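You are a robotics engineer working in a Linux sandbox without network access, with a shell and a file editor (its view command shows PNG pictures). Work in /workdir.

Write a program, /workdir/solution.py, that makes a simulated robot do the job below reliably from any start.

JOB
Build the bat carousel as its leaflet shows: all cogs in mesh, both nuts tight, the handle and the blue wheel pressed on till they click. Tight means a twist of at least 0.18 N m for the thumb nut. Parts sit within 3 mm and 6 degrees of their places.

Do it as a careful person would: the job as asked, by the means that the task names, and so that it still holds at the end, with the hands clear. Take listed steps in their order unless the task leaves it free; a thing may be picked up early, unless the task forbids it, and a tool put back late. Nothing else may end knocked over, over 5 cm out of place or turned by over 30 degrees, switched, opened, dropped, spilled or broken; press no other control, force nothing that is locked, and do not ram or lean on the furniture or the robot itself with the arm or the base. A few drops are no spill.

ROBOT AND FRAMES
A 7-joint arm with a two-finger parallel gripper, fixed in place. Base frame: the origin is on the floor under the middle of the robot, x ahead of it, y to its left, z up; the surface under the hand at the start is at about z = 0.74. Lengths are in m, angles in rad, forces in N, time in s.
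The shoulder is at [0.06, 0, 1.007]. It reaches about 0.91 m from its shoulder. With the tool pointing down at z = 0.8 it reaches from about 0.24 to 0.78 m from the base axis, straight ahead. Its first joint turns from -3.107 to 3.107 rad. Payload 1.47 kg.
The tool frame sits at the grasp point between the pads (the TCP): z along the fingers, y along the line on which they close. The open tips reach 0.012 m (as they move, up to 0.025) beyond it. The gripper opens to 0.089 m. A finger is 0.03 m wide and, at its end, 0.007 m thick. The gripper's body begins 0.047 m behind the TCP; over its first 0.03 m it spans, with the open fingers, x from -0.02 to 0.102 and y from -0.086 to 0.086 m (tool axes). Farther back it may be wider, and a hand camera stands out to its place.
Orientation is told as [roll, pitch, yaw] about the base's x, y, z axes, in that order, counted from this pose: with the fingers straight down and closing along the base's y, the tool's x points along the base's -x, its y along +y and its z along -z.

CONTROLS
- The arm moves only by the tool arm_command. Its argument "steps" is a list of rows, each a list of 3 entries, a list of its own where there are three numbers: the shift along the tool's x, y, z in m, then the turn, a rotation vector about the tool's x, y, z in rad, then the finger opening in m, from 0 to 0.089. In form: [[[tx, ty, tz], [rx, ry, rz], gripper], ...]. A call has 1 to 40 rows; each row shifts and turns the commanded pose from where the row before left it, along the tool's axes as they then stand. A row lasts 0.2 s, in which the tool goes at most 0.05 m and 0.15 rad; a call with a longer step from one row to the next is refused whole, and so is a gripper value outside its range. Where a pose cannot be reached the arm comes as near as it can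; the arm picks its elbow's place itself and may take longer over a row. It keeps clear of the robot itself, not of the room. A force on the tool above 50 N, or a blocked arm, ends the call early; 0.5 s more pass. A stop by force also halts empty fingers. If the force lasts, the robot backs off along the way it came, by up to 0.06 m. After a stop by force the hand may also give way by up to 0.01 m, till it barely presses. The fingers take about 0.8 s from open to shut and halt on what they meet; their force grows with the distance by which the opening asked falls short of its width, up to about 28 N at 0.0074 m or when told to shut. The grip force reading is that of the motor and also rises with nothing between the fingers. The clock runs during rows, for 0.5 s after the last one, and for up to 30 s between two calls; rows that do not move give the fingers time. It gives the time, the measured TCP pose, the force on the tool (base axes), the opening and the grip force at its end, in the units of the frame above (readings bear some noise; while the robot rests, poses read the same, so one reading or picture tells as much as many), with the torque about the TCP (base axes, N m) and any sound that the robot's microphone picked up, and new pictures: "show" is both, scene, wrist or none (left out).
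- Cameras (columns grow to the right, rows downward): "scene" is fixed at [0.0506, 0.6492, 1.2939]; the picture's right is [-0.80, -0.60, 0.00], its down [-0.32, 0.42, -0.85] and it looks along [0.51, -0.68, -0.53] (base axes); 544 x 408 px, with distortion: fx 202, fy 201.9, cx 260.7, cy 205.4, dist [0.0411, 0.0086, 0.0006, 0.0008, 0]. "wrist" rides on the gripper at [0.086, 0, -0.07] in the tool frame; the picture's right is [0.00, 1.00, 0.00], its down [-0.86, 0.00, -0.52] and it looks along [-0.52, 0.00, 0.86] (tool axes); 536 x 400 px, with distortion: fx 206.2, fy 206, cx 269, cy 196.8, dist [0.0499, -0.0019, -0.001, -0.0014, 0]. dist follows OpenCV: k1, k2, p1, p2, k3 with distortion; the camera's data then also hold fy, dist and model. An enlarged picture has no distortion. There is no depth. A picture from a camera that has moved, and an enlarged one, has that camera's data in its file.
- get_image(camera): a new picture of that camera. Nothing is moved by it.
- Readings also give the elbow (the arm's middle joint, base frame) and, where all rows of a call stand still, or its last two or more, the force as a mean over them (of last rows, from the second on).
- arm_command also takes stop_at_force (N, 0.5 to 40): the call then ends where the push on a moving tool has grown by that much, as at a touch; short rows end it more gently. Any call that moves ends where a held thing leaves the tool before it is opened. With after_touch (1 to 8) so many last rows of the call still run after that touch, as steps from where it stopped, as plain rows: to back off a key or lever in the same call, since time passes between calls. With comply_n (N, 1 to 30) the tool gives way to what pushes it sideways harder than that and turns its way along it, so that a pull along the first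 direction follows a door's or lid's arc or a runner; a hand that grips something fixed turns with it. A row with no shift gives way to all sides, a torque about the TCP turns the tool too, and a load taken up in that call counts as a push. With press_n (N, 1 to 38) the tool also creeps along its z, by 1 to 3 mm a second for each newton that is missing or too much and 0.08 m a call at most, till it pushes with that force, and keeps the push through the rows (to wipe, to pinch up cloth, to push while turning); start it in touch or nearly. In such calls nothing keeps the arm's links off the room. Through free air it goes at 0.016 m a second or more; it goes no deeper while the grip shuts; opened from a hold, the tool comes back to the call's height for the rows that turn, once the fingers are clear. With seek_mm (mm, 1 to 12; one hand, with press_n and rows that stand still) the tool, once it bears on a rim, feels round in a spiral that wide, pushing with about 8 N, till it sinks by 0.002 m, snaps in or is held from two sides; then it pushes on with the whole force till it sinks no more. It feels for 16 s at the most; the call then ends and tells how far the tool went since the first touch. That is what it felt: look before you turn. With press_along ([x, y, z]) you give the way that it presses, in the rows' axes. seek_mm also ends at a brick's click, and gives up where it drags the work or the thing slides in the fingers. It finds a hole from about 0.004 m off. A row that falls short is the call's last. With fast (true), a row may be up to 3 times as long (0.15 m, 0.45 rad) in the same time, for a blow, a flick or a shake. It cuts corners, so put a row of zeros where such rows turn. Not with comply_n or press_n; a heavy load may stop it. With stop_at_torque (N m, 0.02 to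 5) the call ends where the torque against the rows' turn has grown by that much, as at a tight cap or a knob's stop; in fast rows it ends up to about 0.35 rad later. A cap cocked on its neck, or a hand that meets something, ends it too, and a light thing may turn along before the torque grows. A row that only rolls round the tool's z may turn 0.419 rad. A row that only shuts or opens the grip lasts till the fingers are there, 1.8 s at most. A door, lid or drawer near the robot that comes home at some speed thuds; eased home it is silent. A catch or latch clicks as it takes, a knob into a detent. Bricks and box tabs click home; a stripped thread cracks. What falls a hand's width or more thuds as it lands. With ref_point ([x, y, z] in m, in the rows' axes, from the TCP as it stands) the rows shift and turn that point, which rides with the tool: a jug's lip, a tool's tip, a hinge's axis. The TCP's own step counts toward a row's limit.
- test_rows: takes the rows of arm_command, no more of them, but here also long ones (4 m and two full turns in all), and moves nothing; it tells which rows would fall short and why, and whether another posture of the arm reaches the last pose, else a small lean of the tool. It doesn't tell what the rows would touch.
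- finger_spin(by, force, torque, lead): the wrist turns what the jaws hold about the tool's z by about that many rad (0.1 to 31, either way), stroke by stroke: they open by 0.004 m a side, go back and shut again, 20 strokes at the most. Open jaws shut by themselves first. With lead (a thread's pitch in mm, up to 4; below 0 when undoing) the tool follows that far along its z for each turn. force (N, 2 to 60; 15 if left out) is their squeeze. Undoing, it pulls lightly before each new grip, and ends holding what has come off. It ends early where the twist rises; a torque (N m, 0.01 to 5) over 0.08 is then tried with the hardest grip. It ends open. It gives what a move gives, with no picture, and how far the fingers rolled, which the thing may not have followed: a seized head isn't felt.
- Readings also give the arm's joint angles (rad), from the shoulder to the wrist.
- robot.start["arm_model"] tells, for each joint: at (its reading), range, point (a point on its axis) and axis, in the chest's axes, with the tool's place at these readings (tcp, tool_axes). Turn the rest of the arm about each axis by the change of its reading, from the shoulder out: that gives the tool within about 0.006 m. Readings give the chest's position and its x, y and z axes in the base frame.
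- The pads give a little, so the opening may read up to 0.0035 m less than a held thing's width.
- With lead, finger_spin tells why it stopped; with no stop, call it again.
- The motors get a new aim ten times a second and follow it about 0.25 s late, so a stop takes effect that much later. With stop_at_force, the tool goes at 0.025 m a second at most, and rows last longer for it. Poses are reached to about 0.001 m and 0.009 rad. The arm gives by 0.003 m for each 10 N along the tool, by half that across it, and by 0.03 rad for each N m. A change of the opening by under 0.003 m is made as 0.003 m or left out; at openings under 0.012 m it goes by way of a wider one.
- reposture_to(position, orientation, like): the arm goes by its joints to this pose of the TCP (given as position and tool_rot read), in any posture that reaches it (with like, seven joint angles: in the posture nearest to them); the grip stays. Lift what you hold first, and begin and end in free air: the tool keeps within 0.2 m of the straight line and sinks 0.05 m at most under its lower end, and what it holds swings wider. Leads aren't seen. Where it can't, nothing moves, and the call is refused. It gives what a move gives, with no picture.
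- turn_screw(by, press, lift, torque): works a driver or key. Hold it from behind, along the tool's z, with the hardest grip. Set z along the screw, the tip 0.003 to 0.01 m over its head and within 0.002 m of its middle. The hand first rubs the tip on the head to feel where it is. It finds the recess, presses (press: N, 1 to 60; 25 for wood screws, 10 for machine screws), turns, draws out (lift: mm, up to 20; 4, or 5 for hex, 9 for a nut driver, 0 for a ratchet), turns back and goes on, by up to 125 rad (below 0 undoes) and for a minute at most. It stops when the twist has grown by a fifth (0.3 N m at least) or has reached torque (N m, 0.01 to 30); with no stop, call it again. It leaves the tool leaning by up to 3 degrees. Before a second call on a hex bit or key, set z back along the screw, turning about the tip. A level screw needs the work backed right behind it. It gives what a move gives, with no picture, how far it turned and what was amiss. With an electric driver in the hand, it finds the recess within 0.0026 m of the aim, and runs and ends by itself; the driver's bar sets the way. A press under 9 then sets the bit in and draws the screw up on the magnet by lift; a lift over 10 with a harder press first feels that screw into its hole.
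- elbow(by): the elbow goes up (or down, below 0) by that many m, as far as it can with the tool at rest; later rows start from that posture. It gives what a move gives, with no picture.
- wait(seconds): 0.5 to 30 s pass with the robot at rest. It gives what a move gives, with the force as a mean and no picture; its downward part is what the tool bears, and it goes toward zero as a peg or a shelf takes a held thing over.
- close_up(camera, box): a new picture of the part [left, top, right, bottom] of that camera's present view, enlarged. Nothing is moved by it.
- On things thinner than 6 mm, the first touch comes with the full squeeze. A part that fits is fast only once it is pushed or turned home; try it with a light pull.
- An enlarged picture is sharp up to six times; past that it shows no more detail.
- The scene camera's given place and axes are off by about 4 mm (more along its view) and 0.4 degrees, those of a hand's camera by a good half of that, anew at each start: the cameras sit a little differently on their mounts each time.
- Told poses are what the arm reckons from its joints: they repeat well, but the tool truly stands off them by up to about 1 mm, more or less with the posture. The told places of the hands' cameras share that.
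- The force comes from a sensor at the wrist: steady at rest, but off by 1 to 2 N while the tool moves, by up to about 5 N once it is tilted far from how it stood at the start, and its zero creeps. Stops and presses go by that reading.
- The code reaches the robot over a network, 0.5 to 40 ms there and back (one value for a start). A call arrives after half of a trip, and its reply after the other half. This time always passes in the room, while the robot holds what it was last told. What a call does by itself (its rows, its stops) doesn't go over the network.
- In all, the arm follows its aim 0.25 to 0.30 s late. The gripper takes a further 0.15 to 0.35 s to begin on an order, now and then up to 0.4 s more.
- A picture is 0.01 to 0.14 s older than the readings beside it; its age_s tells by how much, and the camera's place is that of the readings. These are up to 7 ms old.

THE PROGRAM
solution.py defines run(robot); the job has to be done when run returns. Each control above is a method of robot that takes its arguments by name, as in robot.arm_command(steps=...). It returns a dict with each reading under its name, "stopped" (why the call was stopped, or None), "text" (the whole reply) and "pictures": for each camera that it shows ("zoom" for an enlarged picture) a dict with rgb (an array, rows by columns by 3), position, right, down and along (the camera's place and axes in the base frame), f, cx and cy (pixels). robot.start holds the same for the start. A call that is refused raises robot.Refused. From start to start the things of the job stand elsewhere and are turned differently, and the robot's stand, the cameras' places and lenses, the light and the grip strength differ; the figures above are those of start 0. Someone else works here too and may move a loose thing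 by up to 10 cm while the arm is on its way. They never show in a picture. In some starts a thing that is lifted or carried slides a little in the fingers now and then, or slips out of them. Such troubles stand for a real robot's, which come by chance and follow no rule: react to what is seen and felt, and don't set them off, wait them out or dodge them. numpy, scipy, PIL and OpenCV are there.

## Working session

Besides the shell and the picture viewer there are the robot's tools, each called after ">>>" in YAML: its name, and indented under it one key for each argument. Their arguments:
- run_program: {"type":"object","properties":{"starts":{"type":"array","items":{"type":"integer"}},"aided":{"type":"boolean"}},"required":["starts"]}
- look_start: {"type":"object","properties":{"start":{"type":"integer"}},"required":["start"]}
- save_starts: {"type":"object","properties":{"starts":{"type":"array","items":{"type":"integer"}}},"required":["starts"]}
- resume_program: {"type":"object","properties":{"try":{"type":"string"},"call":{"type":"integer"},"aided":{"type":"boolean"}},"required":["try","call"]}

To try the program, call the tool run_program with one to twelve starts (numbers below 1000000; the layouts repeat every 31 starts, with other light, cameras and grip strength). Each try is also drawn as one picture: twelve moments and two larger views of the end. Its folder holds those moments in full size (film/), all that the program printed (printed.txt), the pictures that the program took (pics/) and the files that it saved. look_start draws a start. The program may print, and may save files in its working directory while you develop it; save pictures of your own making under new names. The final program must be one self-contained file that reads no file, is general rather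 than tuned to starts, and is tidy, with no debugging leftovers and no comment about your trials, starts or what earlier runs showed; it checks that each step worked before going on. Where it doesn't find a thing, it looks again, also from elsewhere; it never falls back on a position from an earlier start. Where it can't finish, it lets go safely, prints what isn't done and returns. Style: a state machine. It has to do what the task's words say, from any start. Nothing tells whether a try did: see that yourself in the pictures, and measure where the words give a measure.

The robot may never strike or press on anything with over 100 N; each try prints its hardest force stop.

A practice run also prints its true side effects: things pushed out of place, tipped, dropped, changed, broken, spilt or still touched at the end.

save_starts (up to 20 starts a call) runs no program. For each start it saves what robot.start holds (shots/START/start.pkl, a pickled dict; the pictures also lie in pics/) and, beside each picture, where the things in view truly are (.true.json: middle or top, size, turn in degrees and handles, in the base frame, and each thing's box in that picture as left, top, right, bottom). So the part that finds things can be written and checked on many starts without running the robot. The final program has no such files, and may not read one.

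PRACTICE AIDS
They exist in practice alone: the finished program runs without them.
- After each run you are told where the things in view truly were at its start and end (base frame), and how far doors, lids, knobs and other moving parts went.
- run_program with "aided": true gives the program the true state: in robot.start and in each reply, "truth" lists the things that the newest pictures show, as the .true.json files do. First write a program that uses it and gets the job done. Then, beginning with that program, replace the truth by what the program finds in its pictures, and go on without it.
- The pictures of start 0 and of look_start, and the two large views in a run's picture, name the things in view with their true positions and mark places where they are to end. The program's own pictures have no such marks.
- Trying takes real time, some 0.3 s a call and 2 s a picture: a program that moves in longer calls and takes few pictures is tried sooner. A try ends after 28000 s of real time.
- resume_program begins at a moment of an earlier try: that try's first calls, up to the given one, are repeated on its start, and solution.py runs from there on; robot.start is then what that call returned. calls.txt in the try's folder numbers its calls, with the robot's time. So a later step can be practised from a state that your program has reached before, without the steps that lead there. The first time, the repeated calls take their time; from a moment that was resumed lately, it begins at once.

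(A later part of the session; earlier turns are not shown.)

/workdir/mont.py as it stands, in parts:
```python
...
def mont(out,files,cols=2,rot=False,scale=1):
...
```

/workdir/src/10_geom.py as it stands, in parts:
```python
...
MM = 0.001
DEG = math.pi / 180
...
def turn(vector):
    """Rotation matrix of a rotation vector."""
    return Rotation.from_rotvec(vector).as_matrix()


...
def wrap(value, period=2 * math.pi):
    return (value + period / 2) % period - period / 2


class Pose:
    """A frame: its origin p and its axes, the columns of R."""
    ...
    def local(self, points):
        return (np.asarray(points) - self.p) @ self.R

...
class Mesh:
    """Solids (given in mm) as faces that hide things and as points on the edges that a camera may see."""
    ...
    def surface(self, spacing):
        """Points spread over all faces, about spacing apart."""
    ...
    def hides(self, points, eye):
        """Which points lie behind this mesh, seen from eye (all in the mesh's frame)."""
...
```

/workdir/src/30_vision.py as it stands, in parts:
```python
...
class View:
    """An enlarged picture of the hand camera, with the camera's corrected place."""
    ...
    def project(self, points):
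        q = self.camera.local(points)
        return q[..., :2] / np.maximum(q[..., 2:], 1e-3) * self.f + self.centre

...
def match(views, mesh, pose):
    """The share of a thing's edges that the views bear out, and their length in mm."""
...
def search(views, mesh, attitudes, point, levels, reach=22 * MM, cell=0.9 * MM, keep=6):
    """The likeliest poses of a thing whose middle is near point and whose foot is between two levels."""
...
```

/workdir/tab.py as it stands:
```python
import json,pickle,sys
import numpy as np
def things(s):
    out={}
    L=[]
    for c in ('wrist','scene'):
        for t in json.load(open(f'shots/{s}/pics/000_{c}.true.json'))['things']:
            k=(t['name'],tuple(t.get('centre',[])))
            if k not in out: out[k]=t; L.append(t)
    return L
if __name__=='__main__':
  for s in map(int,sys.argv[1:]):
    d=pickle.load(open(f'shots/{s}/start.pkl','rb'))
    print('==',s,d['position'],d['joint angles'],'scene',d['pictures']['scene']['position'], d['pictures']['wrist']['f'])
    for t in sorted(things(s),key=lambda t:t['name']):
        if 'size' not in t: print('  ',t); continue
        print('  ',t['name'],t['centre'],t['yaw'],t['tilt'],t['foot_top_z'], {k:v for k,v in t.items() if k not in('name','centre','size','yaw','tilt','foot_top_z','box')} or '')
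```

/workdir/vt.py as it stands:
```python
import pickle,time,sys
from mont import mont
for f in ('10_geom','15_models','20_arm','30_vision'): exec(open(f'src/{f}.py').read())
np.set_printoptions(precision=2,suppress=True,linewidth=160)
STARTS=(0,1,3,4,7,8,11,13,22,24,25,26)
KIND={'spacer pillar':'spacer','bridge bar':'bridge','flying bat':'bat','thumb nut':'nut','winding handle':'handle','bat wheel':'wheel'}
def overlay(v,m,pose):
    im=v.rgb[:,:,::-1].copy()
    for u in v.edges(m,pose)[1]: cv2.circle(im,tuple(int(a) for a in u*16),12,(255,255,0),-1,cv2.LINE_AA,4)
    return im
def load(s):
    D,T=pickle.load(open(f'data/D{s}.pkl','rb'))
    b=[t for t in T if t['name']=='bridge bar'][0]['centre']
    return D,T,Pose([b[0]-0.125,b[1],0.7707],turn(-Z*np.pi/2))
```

```bash
cd /workdir && cat mont.py && python3 tab.py 0 && ls runs runs/* | head -80 && cat tab3.py && python3 tab3.py
```

```text
import sys,cv2,numpy as np
def mont(out,files,cols=2,rot=False,scale=1):
    ims=[cv2.imread(f) if isinstance(f,str) else f for f in files]
    if rot: ims=[i[::-1,::-1] for i in ims]
    if scale!=1: ims=[cv2.resize(i,None,fx=scale,fy=scale,interpolation=cv2.INTER_CUBIC if scale>1 else cv2.INTER_AREA) for i in ims]
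    h=max(i.shape[0] for i in ims); w=max(i.shape[1] for i in ims)
    rows=-(-len(ims)//cols)
    M=np.zeros((rows*h,cols*w,3),np.uint8)
    for k,i in enumerate(ims): M[k//cols*h:k//cols*h+i.shape[0],k%cols*w:k%cols*w+i.shape[1]]=i
    cv2.imwrite(out,M)
if __name__=='__main__':
    mont(sys.argv[1],sys.argv[5:],int(sys.argv[2]),int(sys.argv[3]),float(sys.argv[4]))
== 0 [0.4246, -0.0612, 1.0505] [-1.499, -0.803, 0.927, 2.124, 0.613, 1.573, 2.393] scene [0.0506 0.6492 1.2939] 206.2
   bat carousel board [0.618, -0.03, 0.75] -90.0 0 [0.74, 0.761] 
   bat wheel [0.564, -0.258, 0.768] -70.0 0 [0.749, 0.787] 
   bridge bar [0.668, -0.03, 0.763] -90.0 0 [0.759, 0.767] 
   carousel plinth [0.543, -0.03, 0.782] -90.0 0 [0.749, 0.816] 
   flying bat [0.693, -0.19, 0.772] -90.0 0 [0.749, 0.795] 
   flying bat [0.693, -0.322, 0.772] -90.0 0 [0.749, 0.795] 
   green cog [0.497, 0.354, 0.751] -109.0 0 [0.74, 0.762] 
   orange cog [0.683, 0.315, 0.776] 32.0 16 [0.737, 0.815] 
   purple cog [0.74, -0.011, 0.779] 132.0 0 [0.749, 0.809] 
   spacer pillar [0.738, 0.233, 0.761] -136.0 0 [0.749, 0.774] 
   spacer pillar [0.714, 0.046, 0.761] 85.0 0 [0.749, 0.774] 
   thumb nut [0.483, -0.342, 0.756] -102.0 0 [0.749, 0.763] 
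   thumb nut [0.46, -0.215, 0.751] 88.0 45 [0.736, 0.767] 
   white cog [0.381, 0.181, 0.751] -121.0 0 [0.74, 0.762] 
   winding handle [0.751, -0.173, 0.757] 3.0 90 [0.746, 0.768] 
runs:
002_start1
004_start0
005_start0
006_start0
007_start0
008_start0
009_start1
009_start22
009_start4
010_start0
010_start11
010_start13
010_start24
010_start25
010_start26
010_start3
010_start7
010_start8

runs/002_start1:
pics

runs/004_start0:
calls.txt
film
film.png
pics
printed.txt
solution.py

runs/005_start0:
bat_side.pkl
bat_side.png
bat_top.pkl
bat_top.png
calls.txt
film
film.png
green_side.pkl
green_side.png
green_top.pkl
green_top.png
handle_side.pkl
handle_side.png
handle_top.pkl
handle_top.png
leaf0.pkl
leaf0.png
leaf1.pkl
leaf1.png
leaf2.pkl
leaf2.png
nut1_side.pkl
nut1_side.png
nut1_top.pkl
nut1_top.png
nut2_side.pkl
nut2_side.png
nut2_top.pkl
nut2_top.png
orange_side.pkl
orange_side.png
orange_top.pkl
orange_top.png
pics
plinthL_side.pkl
plinthL_side.png
plinthL_top.pkl
plinthL_top.png
plinthR_side.pkl
plinthR_side.png
plinthR_top.pkl
plinthR_top.png
plinth_side.pkl
plinth_side.png
plinth_top.pkl
plinth_top.png
printed.txt
purple_side.pkl
from tab import *
for s in range(31):
    T=[t for t in things(s) if 'size' in t]
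    b=[t for t in T if t['name']=='bridge bar'][0]
    out=[]
    for t in T:
        c=t['centre']; r=np.hypot(c[0]-0.06,c[1])
        if r>0.70 or (t['tilt'] and t['name']!='winding handle') or (t['name']=='winding handle'): out.append(f"{t['name'].split()[0][:5]}({c[0]:.2f},{c[1]:.2f}) r{r:.3f}"+(f" t{t['tilt']}" if t['tilt'] else ''))
    print(s,b['centre'][:2],b['yaw'],len(T),'; '.join(out))
0 [0.668, -0.03] -90.0 15 orang(0.68,0.32) r0.698 t16; space(0.74,0.23) r0.717; flyin(0.69,-0.32) r0.710; thumb(0.46,-0.21) r0.454 t45; windi(0.75,-0.17) r0.712 t90
1 [0.668, 0.07] -90.0 16 orang(0.76,0.40) r0.800; green(0.53,0.41) r0.623 t16; space(0.67,0.35) r0.708; thumb(0.46,-0.07) r0.405 t42; windi(0.72,0.02) r0.665 t90
2 [0.668, 0.07] -90.0 15 orang(0.67,0.40) r0.726; space(0.72,0.34) r0.743; windi(0.61,-0.09) r0.554 t90
3 [0.668, 0.07] -90.0 14 orang(0.65,0.39) r0.705; space(0.75,0.29) r0.752; space(0.75,0.18) r0.711; windi(0.71,0.07) r0.656 t90
4 [0.668, 0.02] -90.0 15 space(0.75,0.18) r0.708; thumb(0.46,0.04) r0.400 t14; windi(0.62,-0.19) r0.594 t90; bat(0.79,-0.30) r0.787 t50
5 [0.668, -0.03] -90.0 15 space(0.76,-0.06) r0.704; flyin(0.69,-0.32) r0.710; windi(0.61,-0.20) r0.586 t90
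6 [0.668, 0.07] -90.0 16 green(0.49,0.41) r0.599 t16; space(0.70,0.40) r0.757; windi(0.75,0.07) r0.695 t90
7 [0.668, -0.03] -90.0 16 orang(0.78,0.27) r0.768 t18; green(0.46,0.31) r0.509 t17; flyin(0.69,-0.32) r0.710; windi(0.59,-0.19) r0.567 t90
8 [0.718, 0.02] -90.0 16 space(0.82,0.31) r0.817; flyin(0.74,-0.21) r0.713; flyin(0.74,-0.27) r0.735; windi(0.76,-0.04) r0.702 t90
9 [0.668, -0.03] -90.0 14 orang(0.73,0.28) r0.727; green(0.45,0.28) r0.484 t15; flyin(0.69,-0.32) r0.710; windi(0.75,-0.16) r0.709 t90; bat(0.75,-0.36) r0.776
10 [0.668, -0.03] -90.0 15 orang(0.75,0.29) r0.751; space(0.76,0.06) r0.706; flyin(0.69,-0.32) r0.710; windi(0.73,-0.11) r0.676 t90
11 [0.668, 0.07] -90.0 16 orang(0.60,0.42) r0.680 t15; space(0.77,0.28) r0.760; thumb(0.46,-0.24) r0.468 t50; windi(0.60,-0.08) r0.543 t90; bat(0.76,-0.25) r0.743
12 [0.668, 0.07] -90.0 15 green(0.53,0.42) r0.629 t13; space(0.75,0.36) r0.779; windi(0.74,-0.09) r0.683 t90; bat(0.74,-0.22) r0.715
13 [0.668, -0.03] -90.0 16 orang(0.73,0.29) r0.731; space(0.74,0.18) r0.705; flyin(0.69,-0.32) r0.710; windi(0.59,-0.22) r0.577; bat(0.75,-0.34) r0.772
14 [0.668, -0.03] -90.0 16 orang(0.75,0.25) r0.737; green(0.47,0.31) r0.516 t17; flyin(0.69,-0.32) r0.710; windi(0.71,-0.10) r0.660 t90
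15 [0.668, 0.07] -90.0 16 purpl(0.74,0.20) r0.705; space(0.71,0.36) r0.740; windi(0.75,-0.01) r0.690 t90
16 [0.668, 0.07] -90.0 16 green(0.53,0.42) r0.625 t14; purpl(0.75,0.23) r0.723; space(0.72,0.33) r0.740; space(0.76,0.13) r0.707; windi(0.75,-0.03) r0.688 t90; bat(0.76,-0.25) r0.744
17 [0.668, -0.03] -90.0 16 orang(0.78,0.28) r0.771 t18; flyin(0.69,-0.32) r0.710; windi(0.73,0.08) r0.676 t90
18 [0.668, -0.03] -90.0 15 green(0.46,0.28) r0.485 t18; space(0.76,0.21) r0.729; flyin(0.69,-0.32) r0.710; windi(0.74,-0.11) r0.693 t90
19 [0.668, 0.07] -90.0 15 green(0.56,0.49) r0.700; space(0.70,0.36) r0.730; space(0.76,0.21) r0.726; thumb(0.46,-0.01) r0.397 t13; windi(0.62,-0.11) r0.568 t90
20 [0.668, 0.02] -90.0 14 green(0.47,0.36) r0.547 t20; space(0.70,0.30) r0.707; windi(0.71,0.03) r0.649 t90
21 [0.668, 0.07] -90.0 14 orang(0.69,0.39) r0.739; space(0.76,0.31) r0.769; space(0.73,0.23) r0.709; windi(0.71,-0.02) r0.651 t90
22 [0.668, 0.12] -90.0 15 orang(0.70,0.47) r0.794 t16; purpl(0.74,0.18) r0.700; space(0.61,0.47) r0.722 t90; space(0.73,0.26) r0.721; windi(0.73,0.09) r0.677 t90; bat(0.75,-0.18) r0.712
23 [0.668, -0.03] -90.0 14 orang(0.74,0.31) r0.744 t20; purpl(0.75,0.13) r0.701; space(0.77,-0.01) r0.705; flyin(0.69,-0.32) r0.710; windi(0.65,-0.24) r0.633 t90
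24 [0.668, -0.03] -90.0 15 orang(0.63,0.31) r0.652 t19; space(0.79,0.25) r0.769 t90; space(0.75,-0.11) r0.702; flyin(0.69,-0.32) r0.710; windi(0.72,-0.03) r0.662 t90; bat(0.79,-0.34) r0.805
25 [0.668, 0.17] -90.0 16 orang(0.66,0.49) r0.773; green(0.46,0.44) r0.595 t18; space(0.74,0.49) r0.839; thumb(0.46,0.13) r0.421 t45; windi(0.60,-0.01) r0.537 t90; bat(0.75,-0.15) r0.703
26 [0.668, 0.07] -90.0 15 orang(0.61,0.41) r0.683 t20; space(0.71,0.43) r0.779 t90; thumb(0.46,0.07) r0.406 t15; windi(0.73,-0.03) r0.669 t90; bat(0.76,-0.21) r0.729
27 [0.668, -0.03] -90.0 14 orang(0.76,0.29) r0.759; green(0.48,0.31) r0.525 t16; space(0.75,-0.15) r0.709; flyin(0.69,-0.32) r0.710; windi(0.73,-0.04) r0.675 t90
28 [0.668, -0.03] -90.0 16 green(0.55,0.32) r0.579 t15; space(0.77,0.26) r0.751; flyin(0.69,-0.32) r0.710; windi(0.61,-0.18) r0.584 t90
29 [0.668, 0.12] -90.0 16 orang(0.72,0.38) r0.756; purpl(0.69,0.31) r0.706; space(0.63,0.45) r0.726; windi(0.66,-0.08) r0.609 t90
30 [0.668, -0.03] -90.0 16 orang(0.68,0.32) r0.693 t15; flyin(0.69,-0.32) r0.710; windi(0.73,-0.22) r0.702 t90
```

View /workdir/start0/pics/000_scene.png

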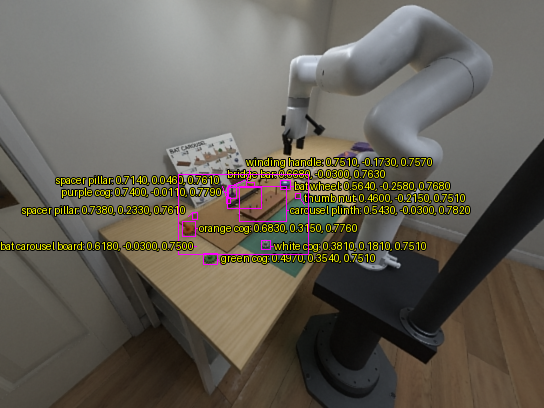

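View /workdir/start0/pics/000_wrist.png

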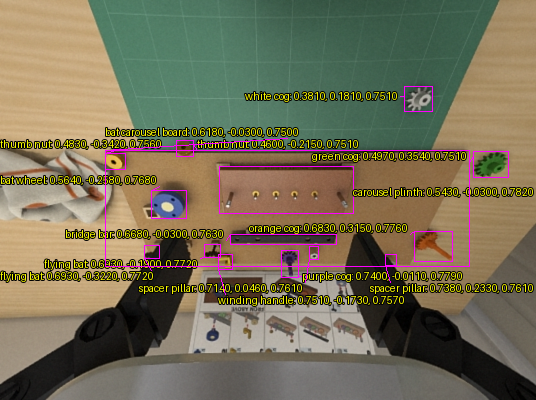

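```bash
cd /workdir && ls v runs/005_start0/*.png runs/00[46-8]_start0 && cat tab.py && python3 -c "
import json,glob
f=sorted(glob.glob('shots/0/pics/*.true.json'))[1]
d=json.load(open(f)); print(json.dumps(d)[:3000])"
```

```text
runs/005_start0/bat_side.png
runs/005_start0/bat_top.png
runs/005_start0/film.png
runs/005_start0/green_side.png
runs/005_start0/green_top.png
runs/005_start0/handle_side.png
runs/005_start0/handle_top.png
runs/005_start0/leaf0.png
runs/005_start0/leaf1.png
runs/005_start0/leaf2.png
runs/005_start0/nut1_side.png
runs/005_start0/nut1_top.png
runs/005_start0/nut2_side.png
runs/005_start0/nut2_top.png
runs/005_start0/orange_side.png
runs/005_start0/orange_top.png
runs/005_start0/plinthL_side.png
runs/005_start0/plinthL_top.png
runs/005_start0/plinthR_side.png
runs/005_start0/plinthR_top.png
runs/005_start0/plinth_side.png
runs/005_start0/plinth_top.png
runs/005_start0/purple_side.png
runs/005_start0/purple_top.png
runs/005_start0/spacer_side.png
runs/005_start0/spacer_top.png
runs/005_start0/wheel_side.png
runs/005_start0/wheel_top.png
runs/005_start0/white_top.png

runs/004_start0:
calls.txt
film
film.png
pics
printed.txt
solution.py

runs/006_start0:
calls.txt
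film
film.png
pics
printed.txt
solution.py

runs/007_start0:
calls.txt
film
film.png
pics
printed.txt
solution.py

runs/008_start0:
D.pkl
calls.txt
film
film.png
pics
printed.txt
solution.py

v:
a.png
b.png
c.png
import json,pickle,sys
import numpy as np
def things(s):
    out={}
    L=[]
    for c in ('wrist','scene'):
        for t in json.load(open(f'shots/{s}/pics/000_{c}.true.json'))['things']:
            k=(t['name'],tuple(t.get('centre',[])))
            if k not in out: out[k]=t; L.append(t)
    return L
if __name__=='__main__':
  for s in map(int,sys.argv[1:]):
    d=pickle.load(open(f'shots/{s}/start.pkl','rb'))
    print('==',s,d['position'],d['joint angles'],'scene',d['pictures']['scene']['position'], d['pictures']['wrist']['f'])
    for t in sorted(things(s),key=lambda t:t['name']):
        if 'size' not in t: print('  ',t); continue
        print('  ',t['name'],t['centre'],t['yaw'],t['tilt'],t['foot_top_z'], {k:v for k,v in t.items() if k not in('name','centre','size','yaw','tilt','foot_top_z','box')} or '')
{"time_s": 0.0, "things": [{"name": "orange cog", "centre": [0.683, 0.315, 0.776], "size": [0.053, 0.053, 0.06], "yaw": 32.0, "tilt": 16, "foot_top_z": [0.737, 0.815], "box": [414, 231, 452, 261]}, {"name": "white cog", "centre": [0.381, 0.181, 0.751], "size": [0.035, 0.034, 0.022], "yaw": -121.0, "tilt": 0, "foot_top_z": [0.74, 0.762], "box": [404, 86, 432, 111]}, {"name": "green cog", "centre": [0.497, 0.354, 0.751], "size": [0.047, 0.047, 0.022], "yaw": -109.0, "tilt": 0, "foot_top_z": [0.74, 0.762], "box": [473, 151, 508, 177]}, {"name": "purple cog", "centre": [0.74, -0.011, 0.779], "size": [0.041, 0.041, 0.06], "yaw": 132.0, "tilt": 0, "foot_top_z": [0.749, 0.809], "box": [281, 250, 298, 277]}, {"name": "spacer pillar", "centre": [0.738, 0.233, 0.761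], "size": [0.018, 0.018, 0.025], "yaw": -136.0, "tilt": 0, "foot_top_z": [0.749, 0.774], "box": [385, 254, 396, 265]}, {"name": "spacer pillar", "centre": [0.714, 0.046, 0.761], "size": [0.018, 0.018, 0.025], "yaw": 85.0, "tilt": 0, "foot_top_z": [0.749, 0.774], "box": [309, 246, 318, 259]}, {"name": "bridge bar", "centre": [0.668, -0.03, 0.763], "size": [0.24, 0.022, 0.008], "yaw": -90.0, "tilt": 0, "foot_top_z": [0.759, 0.767], "box": [230, 234, 336, 244]}, {"name": "flying bat", "centre": [0.693, -0.19, 0.772], "size": [0.034, 0.006, 0.046], "yaw": -90.0, "tilt": 0, "foot_top_z": [0.749, 0.795], "box": [204, 244, 220, 257]}, {"name": "flying bat", "centre": [0.693, -0.322, 0.772], "size": [0.034, 0.006, 0.046], "yaw": -90.0, "tilt": 0, "foot_top_z": [0.749, 0.795], "box": [144, 245, 159, 258]}, {"name": "thumb nut", "centre": [0.483, -0.342, 0.756], "size": [0.028, 0.028, 0.014], "yaw": -102.0, "tilt": 0, "foot_top_z": [0.749, 0.763], "box": [105, 153, 125, 169]}, {"name": "thumb nut", "centre": [0.46, -0.215, 0.751], "size": [0.028, 0.028, 0.014], "yaw": 88.0, "tilt": 45, "foot_top_z": [0.736, 0.767], "box": [176, 140, 193, 156]}, {"name": "winding handle", "centre": [0.751, -0.173, 0.757], "size": [0.038, 0.018, 0.03], "yaw": 3.0, "tilt": 90, "foot_top_z": [0.746, 0.768], "box": [218, 254, 232, 269]}, {"name": "bat wheel", "centre": [0.564, -0.258, 0.768], "size": [0.058, 0.058, 0.038], "yaw": -70.0, "tilt": 0, "foot_top_z": [0.749, 0.787], "box": [151, 190, 186, 218]}, {"name": "carousel plinth", "centre": [0.543, -0.03, 0.782], "size": [0.25, 0.1, 0.067], "yaw": -90.0, "tilt": 0, "foot_top_z": [0.749, 0.816], "box": [219, 166, 353, 213]}, {"name": "bat carousel board", "centre": [0.618, -0.03, 0.75], "size": [0.66, 0.3, 0.021], "yaw": -90.0, "tilt": 0, "foot_top_z":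 [0.74, 0.761], "box": [105, 150, 469, 266]}]}
```

```bash
cd /workdir && R=runs/005_start0 && python3 mont.py v/a.png 3 0 0.9 $R/leaf0.png $R/leaf1.png $R/leaf2.png $R/plinth_side.png $R/handle_side.png $R/wheel_side.png $R/nut1_side.png $R/bat_side.png $R/orange_side.png && python3 -c "
import cv2;print(cv2.imread('v/a.png').shape)"
```

```text
(1068, 1446, 3)
```

View /workdir/v/a.png

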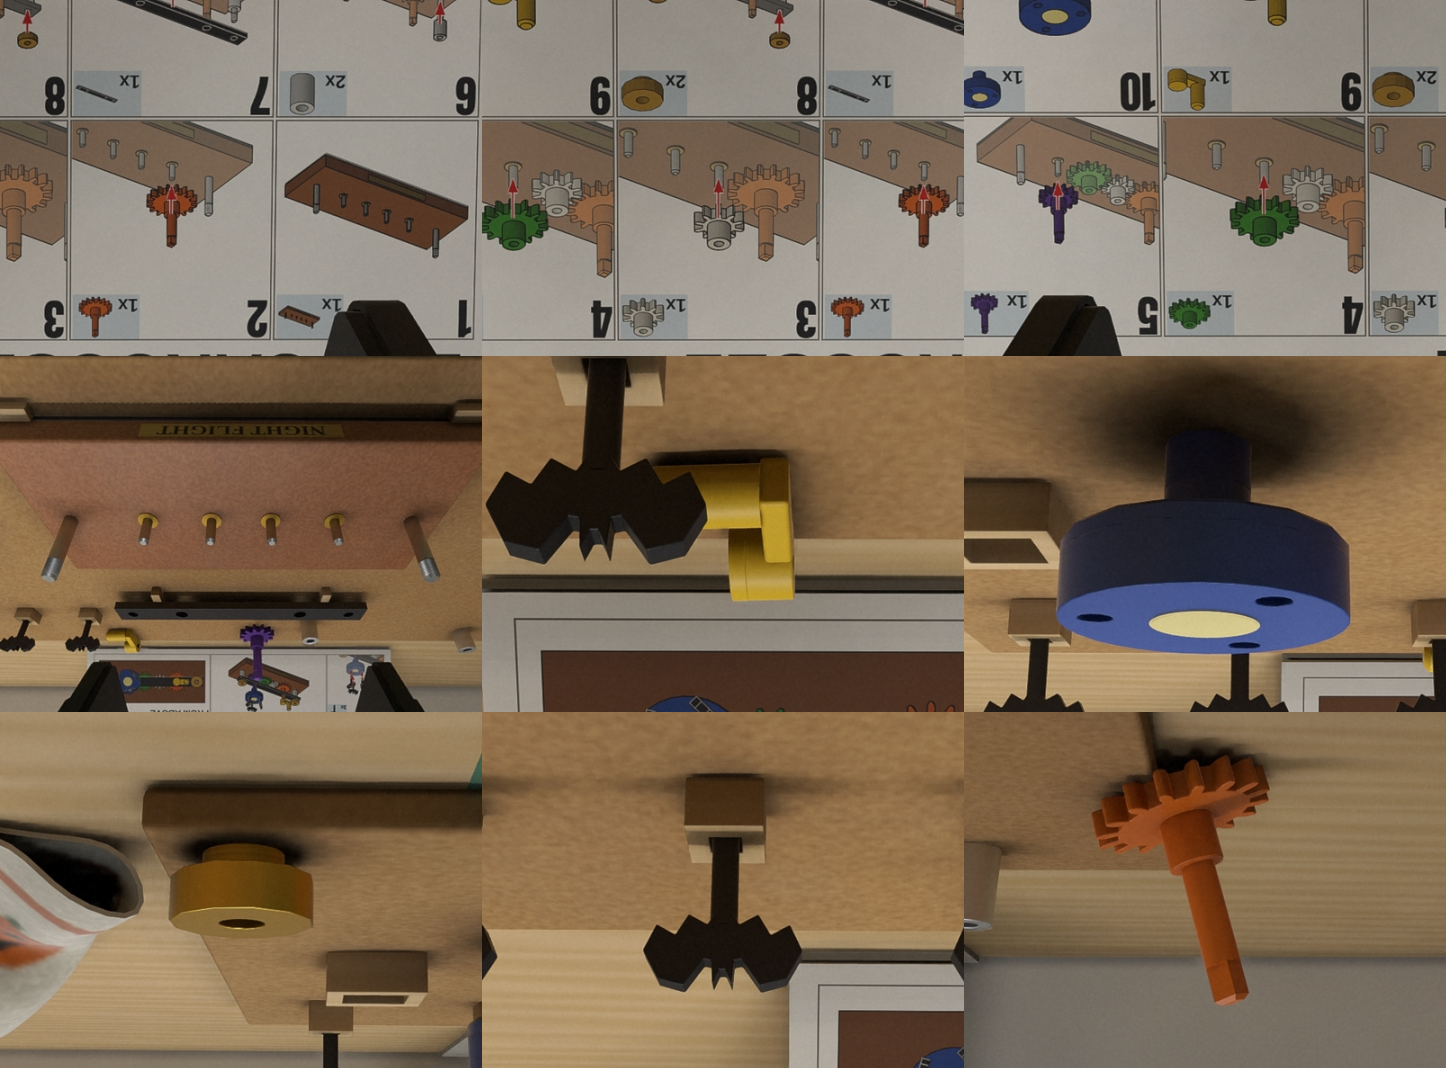

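```bash
cd /workdir && cat > t_search.py <<'EOF'
from vt import *
LENS=pickle.load(open('data/lens.pkl','rb'))
MESH={k:Mesh(s) for k,s in SOLIDS.items()}; COARSE={k:Mesh(s,2.0) for k,s in SOLIDS.items()}
SPINS={'orange cog':(22.5,2),'white cog':(36,3),'green cog':(360/14,2),'purple cog':(30,2),'spacer':(30,1),'nut':(30,1),'handle':(360,24),'wheel':(120,8),'bat':(180,12),'bridge':(180,36)}
def attitudes(kind,tilts):
    per,n=SPINS[kind]; out=[]
    for t in tilts:
        m=max(1,round(360*math.sin(t*DEG)/15))
        for a in np.arange(m)*2*math.pi/m:
            for k in range(n): out.append(turn(np.array([math.cos(a),math.sin(a),0])*t*DEG)@turn(Z*k*per/n*DEG))
    return out
if __name__=='__main__':
  ims=[]
  for s in map(int,sys.argv[1:]):
    D,T,site=load(s); lens=Pose(*LENS[s][2:])
    P=[d for d in D if d['tag']=='part']
    for a,b in zip(P[::2],P[1::2]):
        t=a['truth']; kind=KIND.get(t['name'],t['name'])
        if kind=='bridge': continue
        views=[View(d['pic'],lens) for d in (a,b)]
        c=np.array(t['centre'])+np.random.RandomState(1).randn(3)*0.004
        t0=time.time()
        tilts={'handle':(0,75,90),'spacer':(0,15,90),'nut':(0,15,30,45,60),'wheel':(0,50,60),'bat':(0,)}.get(kind,(0,12,22))
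        A=attitudes(kind,tilts)
        cands=search(views,COARSE[kind],A,c,(0.740,0.749))
        t1=time.time()
        res=[]
        for p in cands:
            q=fit(views,MESH[kind],p); m=match(views,MESH[kind],q); res.append((m[0],m[1],q))
        res.sort(key=lambda r:-r[0]); q=res[0][2]
        e=(q(MESH[kind].middle)-t['centre'])/MM
        print(s,kind.ljust(10),len(A),f'{t1-t0:.1f}s {time.time()-t1:.1f}s',np.array([r[0] for r in res]),'err',e.round(1),'tilt',round(q.tilt/DEG),t['tilt'],'yaw',round(wrap(q.heading/DEG-t['yaw'],SPINS[kind][0]),1), '<<<' if np.abs(e).max()>3 or abs(q.tilt/DEG-t['tilt'])>5 else '')
        ims+=[overlay(v,MESH[kind],q) for v in views]
  mont('v/a.png',ims[:30],6,False,0.5)
EOF
python3 t_search.py 0 4
```

```text
0 nut        57 0.1s 0.1s [0.51 0.5  0.49 0.49 0.48 0.33] err [ 0.6 -0.6 -0.3] tilt 6 0 yaw 5.4 <<<
0 bat        12 0.0s 0.1s [0.56 0.45 0.32 0.18 0.17 0.17] err [ 0.8  0.4 -2.6] tilt 1 0 yaw 0.4 
0 wheel      320 0.9s 0.1s [0.52 0.42 0.42 0.42 0.41 0.41] err [-0.3 -0.1 -0.9] tilt 0 0 yaw -0.1 
0 bat        12 0.0s 0.1s [0.56 0.24 0.21 0.18 0.17 0.17] err [ 0.3  0.2 -1.3] tilt 0 0 yaw 0.3 
0 nut        57 0.1s 0.1s [0.58 0.58 0.58 0.58 0.58 0.27] err [-0.1 -0.3 -1.1] tilt 44 45 yaw -1.3 
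0 bat        12 0.0s 0.1s [0.51 0.51 0.51 0.2  0.19 0.13] err [ 0.6  0.6 -1. ] tilt 2 0 yaw 0.6 
0 handle     1152 3.0s 0.1s [0.57 0.57 0.57 0.57 0.57 0.48] err [ 0.3 -0.6  0.5] tilt 90 90 yaw -173.6 
0 purple cog 30 0.2s 0.2s [0.45 0.35 0.31 0.31 0.31 0.23] err [ 0.3  0.4 -1.6] tilt 1 0 yaw -0.2 
0 spacer     31 0.1s 0.0s [0.5  0.49 0.49 0.47 0.47 0.47] err [0.3 0.  0.1] tilt 0 0 yaw -12.3 
0 white cog  45 0.2s 0.1s [0.66 0.66 0.66 0.66 0.48 0.48] err [ 0.1 -1.4 -1.1] tilt 0 0 yaw 0.1 
0 spacer     31 0.1s 0.1s [0.52 0.49 0.49 0.49 0.49 0.47] err [-0.4  0.4 -0.5] tilt 1 0 yaw 13.6 
0 orange cog 30 0.2s 0.2s [0.46 0.45 0.45 0.41 0.28 0.18] err [-0.7 -1.6  0.7] tilt 14 16 yaw 1.2 
0 green cog  30 0.1s 0.2s [0.46 0.46 0.44 0.23 0.21 0.21] err [-0.5 -1.4 -1.6] tilt 0 0 yaw 0.3 
4 wheel      320 1.4s 0.2s [0.53 0.53 0.49 0.48 0.47 0.47] err [ 0.6  0.7 -3.3] tilt 50 50 yaw -12.2 <<<
4 bat        12 0.0s 0.1s [0.49 0.39 0.34 0.21 0.2  0.14] err [ 1.1  3.  -4.5] tilt 1 0 yaw 0.4 <<<
4 bat        12 0.0s 0.1s [0.44 0.32 0.26 0.17 0.16 0.15] err [ 0.4  2.6 -4. ] tilt 0 0 yaw 0.6 <<<
4 handle     1152 2.1s 0.1s [0.51 0.51 0.51 0.51 0.45 0.35] err [ 0.4  0.7 -1.6] tilt 91 90 yaw -173.2 
4 bat        12 0.1s 0.1s [0.33 0.33 0.32 0.16 0.15 0.15] err [-0.1  2.  -1. ] tilt 2 0 yaw 4.1 
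4 nut        57 0.1s 0.1s [0.49 0.47 0.47 0.43 0.35 0.31] err [-0.4 -0.  -1.2] tilt 2 0 yaw 2.5 
4 purple cog 30 0.1s 0.2s [0.39 0.3  0.3  0.25 0.23 0.22] err [-0.5  1.8 -2.5] tilt 1 0 yaw 0.6 
4 nut        57 0.1s 0.1s [0.49 0.49 0.49 0.49 0.46 0.33] err [-1.2  0.4 -1.2] tilt 11 14 yaw 1.3 
4 white cog  45 0.2s 0.1s [0.54 0.54 0.54 0.54 0.54 0.53] err [-1.4  0.4 -0.7] tilt 0 0 yaw 0.2 
4 spacer     31 0.1s 0.1s [0.52 0.52 0.52 0.52 0.52 0.41] err [-1.6  1.5 -2.1] tilt 0 0 yaw -3.3 
4 green cog  30 0.2s 0.2s [0.43 0.41 0.38 0.36 0.34 0.29] err [-1.8  0.  -1.3] tilt 1 0 yaw -0.4 
4 spacer     31 0.1s 0.0s [0.5  0.49 0.49 0.49 0.49 0.49] err [-2.   0.6 -0.6] tilt 1 0 yaw -7.1 
4 orange cog 30 0.2s 0.3s [0.46 0.33 0.28 0.27 0.25 0.24] err [-2.   1.1 -2. ] tilt 0 0 yaw 0.0 
```

View /workdir/v/a.png

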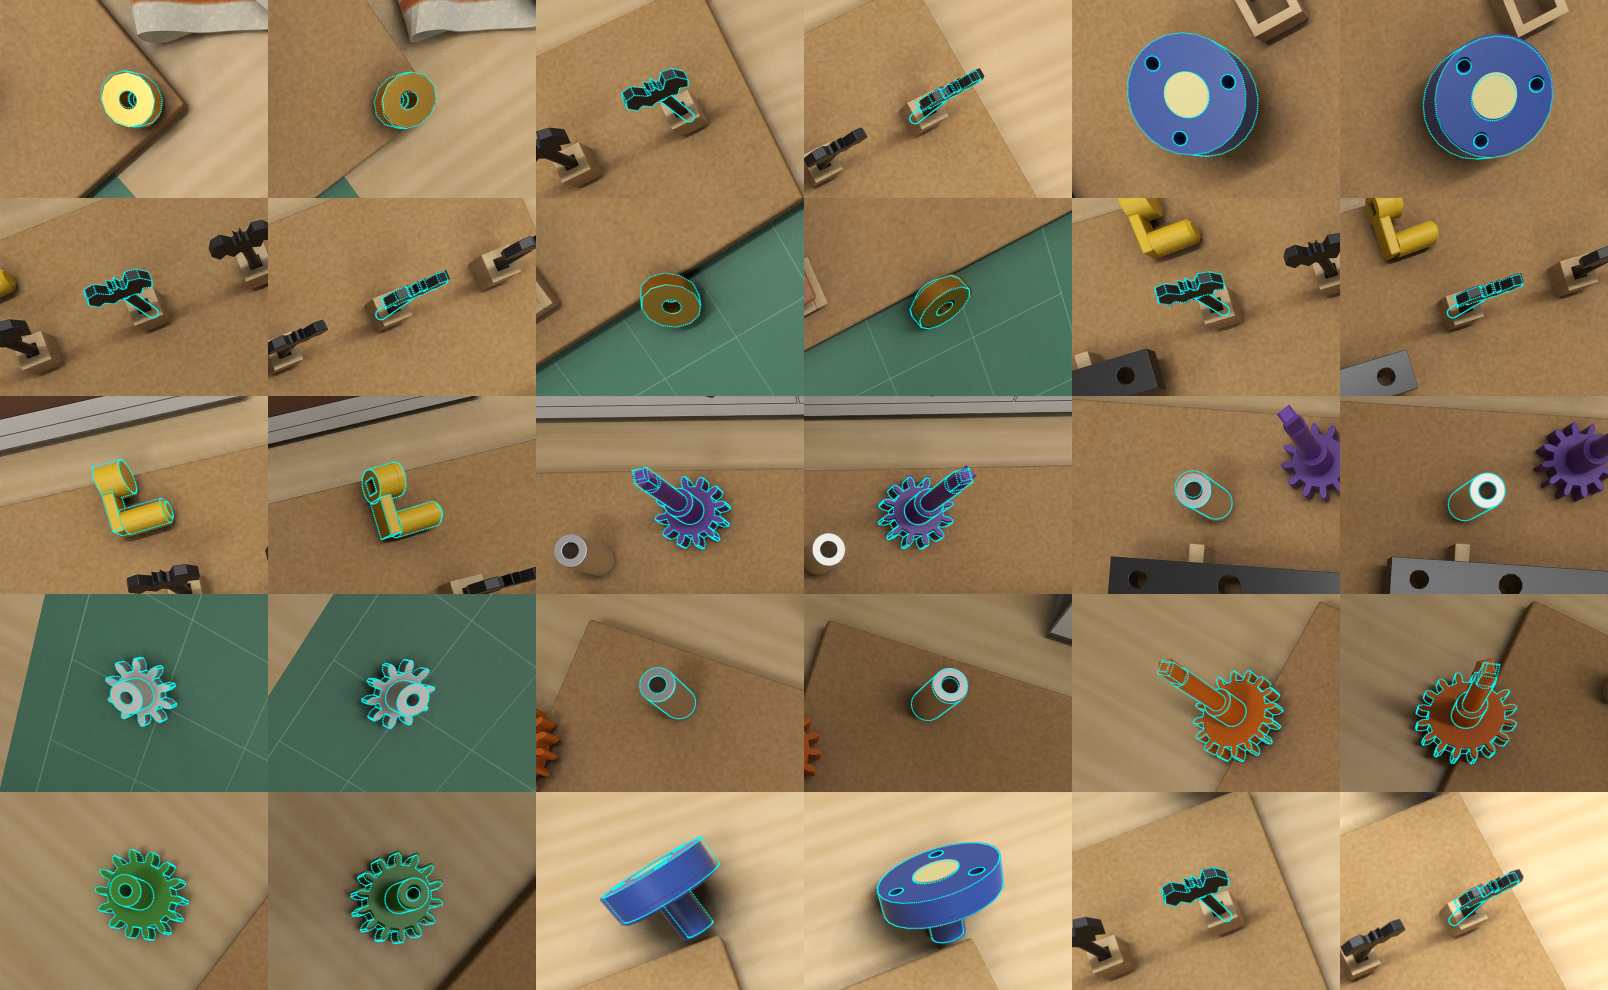

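```bash
cd /workdir && cat > t_tiles.py <<'EOF'
from vt import *
LENS=pickle.load(open('data/lens.pkl','rb'))
ims=[]
for s in map(int,sys.argv[1:]):
    D,T,site=load(s); lens=Pose(*LENS[s][2:])
    x,y=np.meshgrid(np.arange(0.88,0.26,-0.0012),np.arange(0.62,-0.5,-0.0012),indexing='ij')
    P=np.stack([x,y,x*0+0.755],-1); best=np.full(x.shape,1e9); out=np.zeros(x.shape+(3,),np.uint8)
    for d in D:
        if d['tag']!='tile': continue
        v=View(d['pic'],lens); u=v.project(P).astype(np.float32)
        ok=np.all((u>1)&(u<v.size-2),-1); c=np.where(ok,np.linalg.norm(P-v.camera.p,axis=-1),1e9)
        m=c<best; best[m]=c[m]; out[m]=cv2.remap(v.rgb,u[...,0],u[...,1],cv2.INTER_LINEAR)[m]
    ims.append(out[:,:,::-1])
mont('v/a.png',ims,2,False,1)
EOF
python3 t_tiles.py 22 24 26 25 8 13
```

```text
(no output)
```

View /workdir/v/a.png

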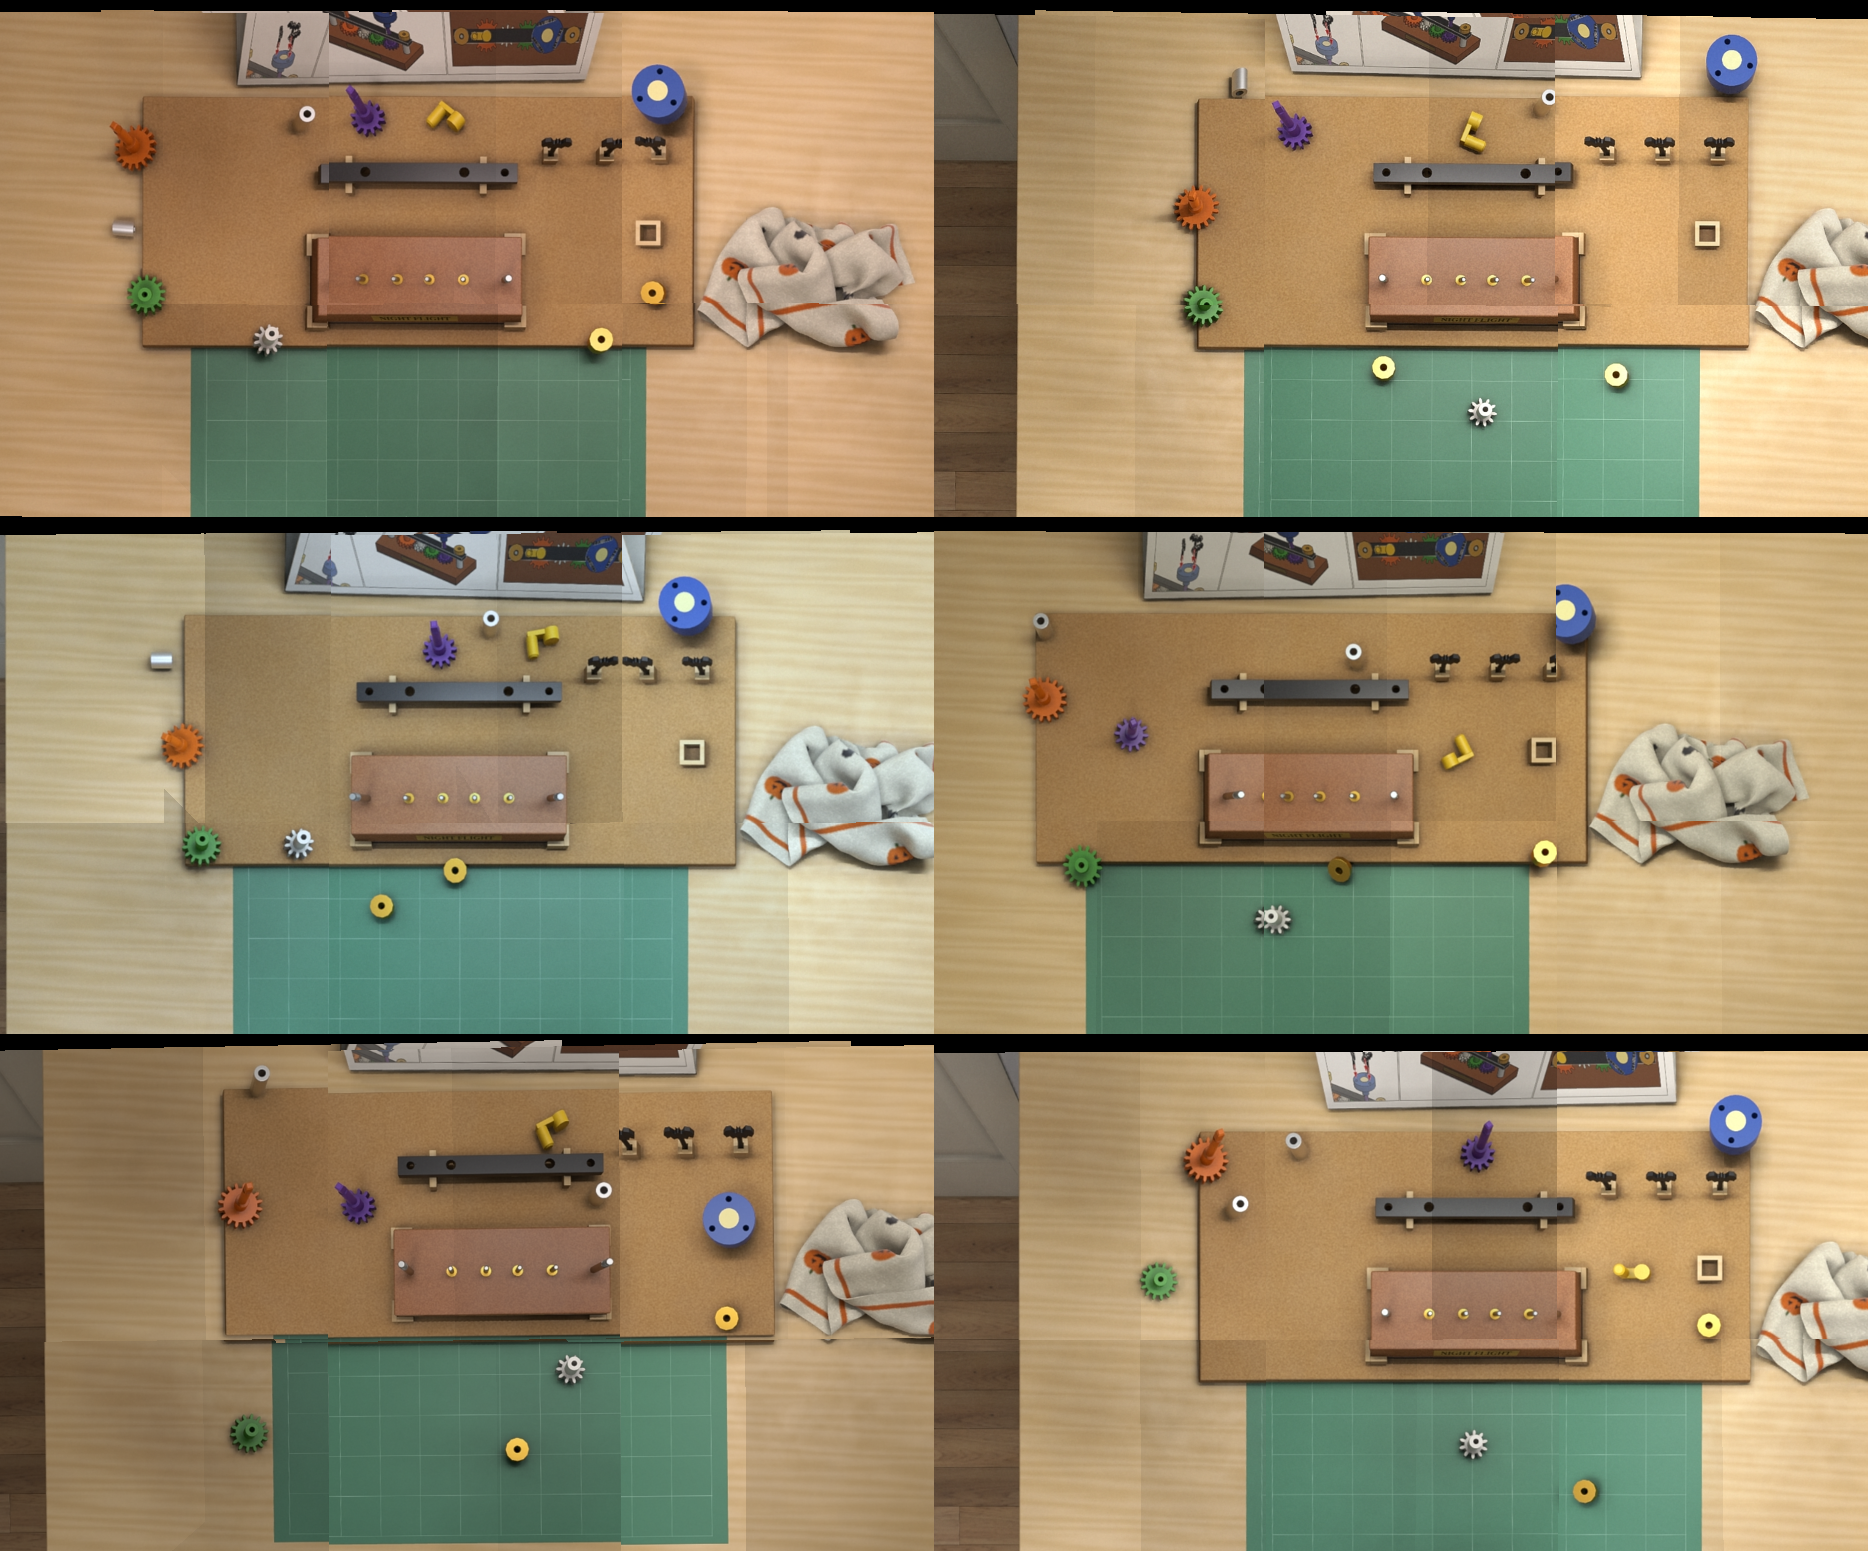

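```bash
cd /workdir && cat > t_fits.py <<'EOF'
from t_search import *
OUT={}
for s in STARTS:
    D,T,site=load(s); lens=Pose(*LENS[s][2:]); OUT[s]=[]
    P=[d for d in D if d['tag']=='part']
    for a,b in zip(P[::2],P[1::2]):
        t=a['truth']; kind=KIND.get(t['name'],t['name'])
        if kind=='bridge': continue
        views=[View(d['pic'],lens) for d in (a,b)]
        c=np.array(t['centre'])+np.random.RandomState(1).randn(3)*0.004
        tilts={'handle':(0,90),'spacer':(0,15,90),'nut':(0,15,30,45,60),'wheel':(0,50),'bat':(0,)}.get(kind,(0,12,22))
        res=[]
        for p in search(views,COARSE[kind],attitudes(kind,tilts),c,(0.740,0.749)):
            q=fit(views,MESH[kind],p); m=match(views,MESH[kind],q); res.append((m[0],m[1],q))
        res.sort(key=lambda r:-r[0]); q=res[0][2]
        e=(q(MESH[kind].middle)-t['centre'])/MM
        OUT[s].append((kind,q.p,q.R,res[0][0]))
        if np.abs(e).max()>4.5 or abs(q.tilt/DEG-t['tilt'])>7: print(s,kind,np.array([r[0] for r in res]),e.round(1),round(q.tilt/DEG),t['tilt'])
pickle.dump(OUT,open('data/fits.pkl','wb'))
for k in SOLIDS: print(k,np.sort([f[3] for s in OUT for f in OUT[s] if f[0]==k])[:6])
EOF
python3 t_fits.py
cat > t_col.py <<'EOF'
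from t_search import *
import matplotlib; matplotlib.use('Agg'); import matplotlib.pyplot as plt
F=pickle.load(open('data/fits.pkl','rb'))
S={k:[] for k in list(SOLIDS)+['all']}
def chroma(rgb):
    l=np.log(rgb.astype(np.float32)+8); return np.stack([l[...,0]-l[...,1],l[...,1]-l[...,2],l[...,1]],-1)
for s in STARTS:
    D,T,site=load(s); lens=Pose(*LENS[s][2:])
    V=[View(d['pic'],lens) for d in D if d['tag']=='tile']
    g=np.stack(np.meshgrid(np.arange(-320,320,10),np.arange(-70,220,10),[-21.8]),-1).reshape(-1,3)*MM
    def at(v,P):
        u=v.project(P).round().astype(int); u=u[np.all((u>=0)&(u<v.size),1)]; return chroma(v.rgb[u[:,1],u[:,0]])
    W=np.median(np.concatenate([at(v,site(g)) for v in V]),0); print(s,W, np.median(np.concatenate([chroma(v.rgb[::8,::8]).reshape(-1,3) for v in V]),0))
    for v in V:
        S['all'].append(chroma(v.rgb[::25,::25]).reshape(-1,3)-W)
        for k,p,R,_ in F[s]:
            q=Pose(p,R); pts=MESH[k].surface(0.004); pts=pts[~MESH[k].hides(pts,q.local(v.camera.p))]
            c=q(MESH[k].middle); S[k].append(at(v,c+(q(pts)-c)*0.7)[::3]-W)
fig,ax=plt.subplots(3,4,figsize=(18,12)); A=np.concatenate(S['all'])
for a,k in zip(ax.ravel(),[k for k in S if k!='bridge']):
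    B=np.concatenate(S[k]); a.plot(A[:,0],A[:,1],'.',ms=1,c='0.7'); a.scatter(B[:,0],B[:,1],s=2,c=B[:,2],vmin=-1.5,vmax=0.7,cmap='jet'); a.set_title(k); a.set_xlim(-1.3,1.1); a.set_ylim(-1.6,1.3); a.grid()
plt.tight_layout(); plt.savefig('v/a.png',dpi=85)
EOF
python3 t_col.py
```

```text
4 bat [0.49 0.39 0.34 0.21 0.2  0.14] [ 1.1  3.  -4.5] 1 0
8 bat [0.45 0.27 0.25 0.2  0.18 0.16] [ 2.6  3.5 -4.8] 0 0
13 bat [0.61 0.61 0.61 0.19 0.17 0.16] [ 2.6 -1.7 -5.9] 1 0
orange cog [0.37 0.39 0.39 0.4  0.44 0.46]
white cog [0.45 0.47 0.48 0.53 0.54 0.56]
green cog [0.42 0.43 0.43 0.46 0.46 0.48]
purple cog [0.39 0.4  0.44 0.45 0.46 0.47]
spacer [0.46 0.47 0.47 0.47 0.48 0.5 ]
bridge []
nut [0.45 0.46 0.46 0.49 0.49 0.5 ]
handle [0.51 0.53 0.54 0.57 0.57 0.57]
wheel [0.44 0.46 0.48 0.5  0.52 0.53]
bat [0.33 0.39 0.39 0.4  0.41 0.41]Traceback (most recent call last):
  File "/workdir/t_col.py", line 2, in <module>
    import matplotlib; matplotlib.use('Agg'); import matplotlib.pyplot as plt
    ^^^^^^^^^^^^^^^^^
ModuleNotFoundError: No module named 'matplotlib'
```

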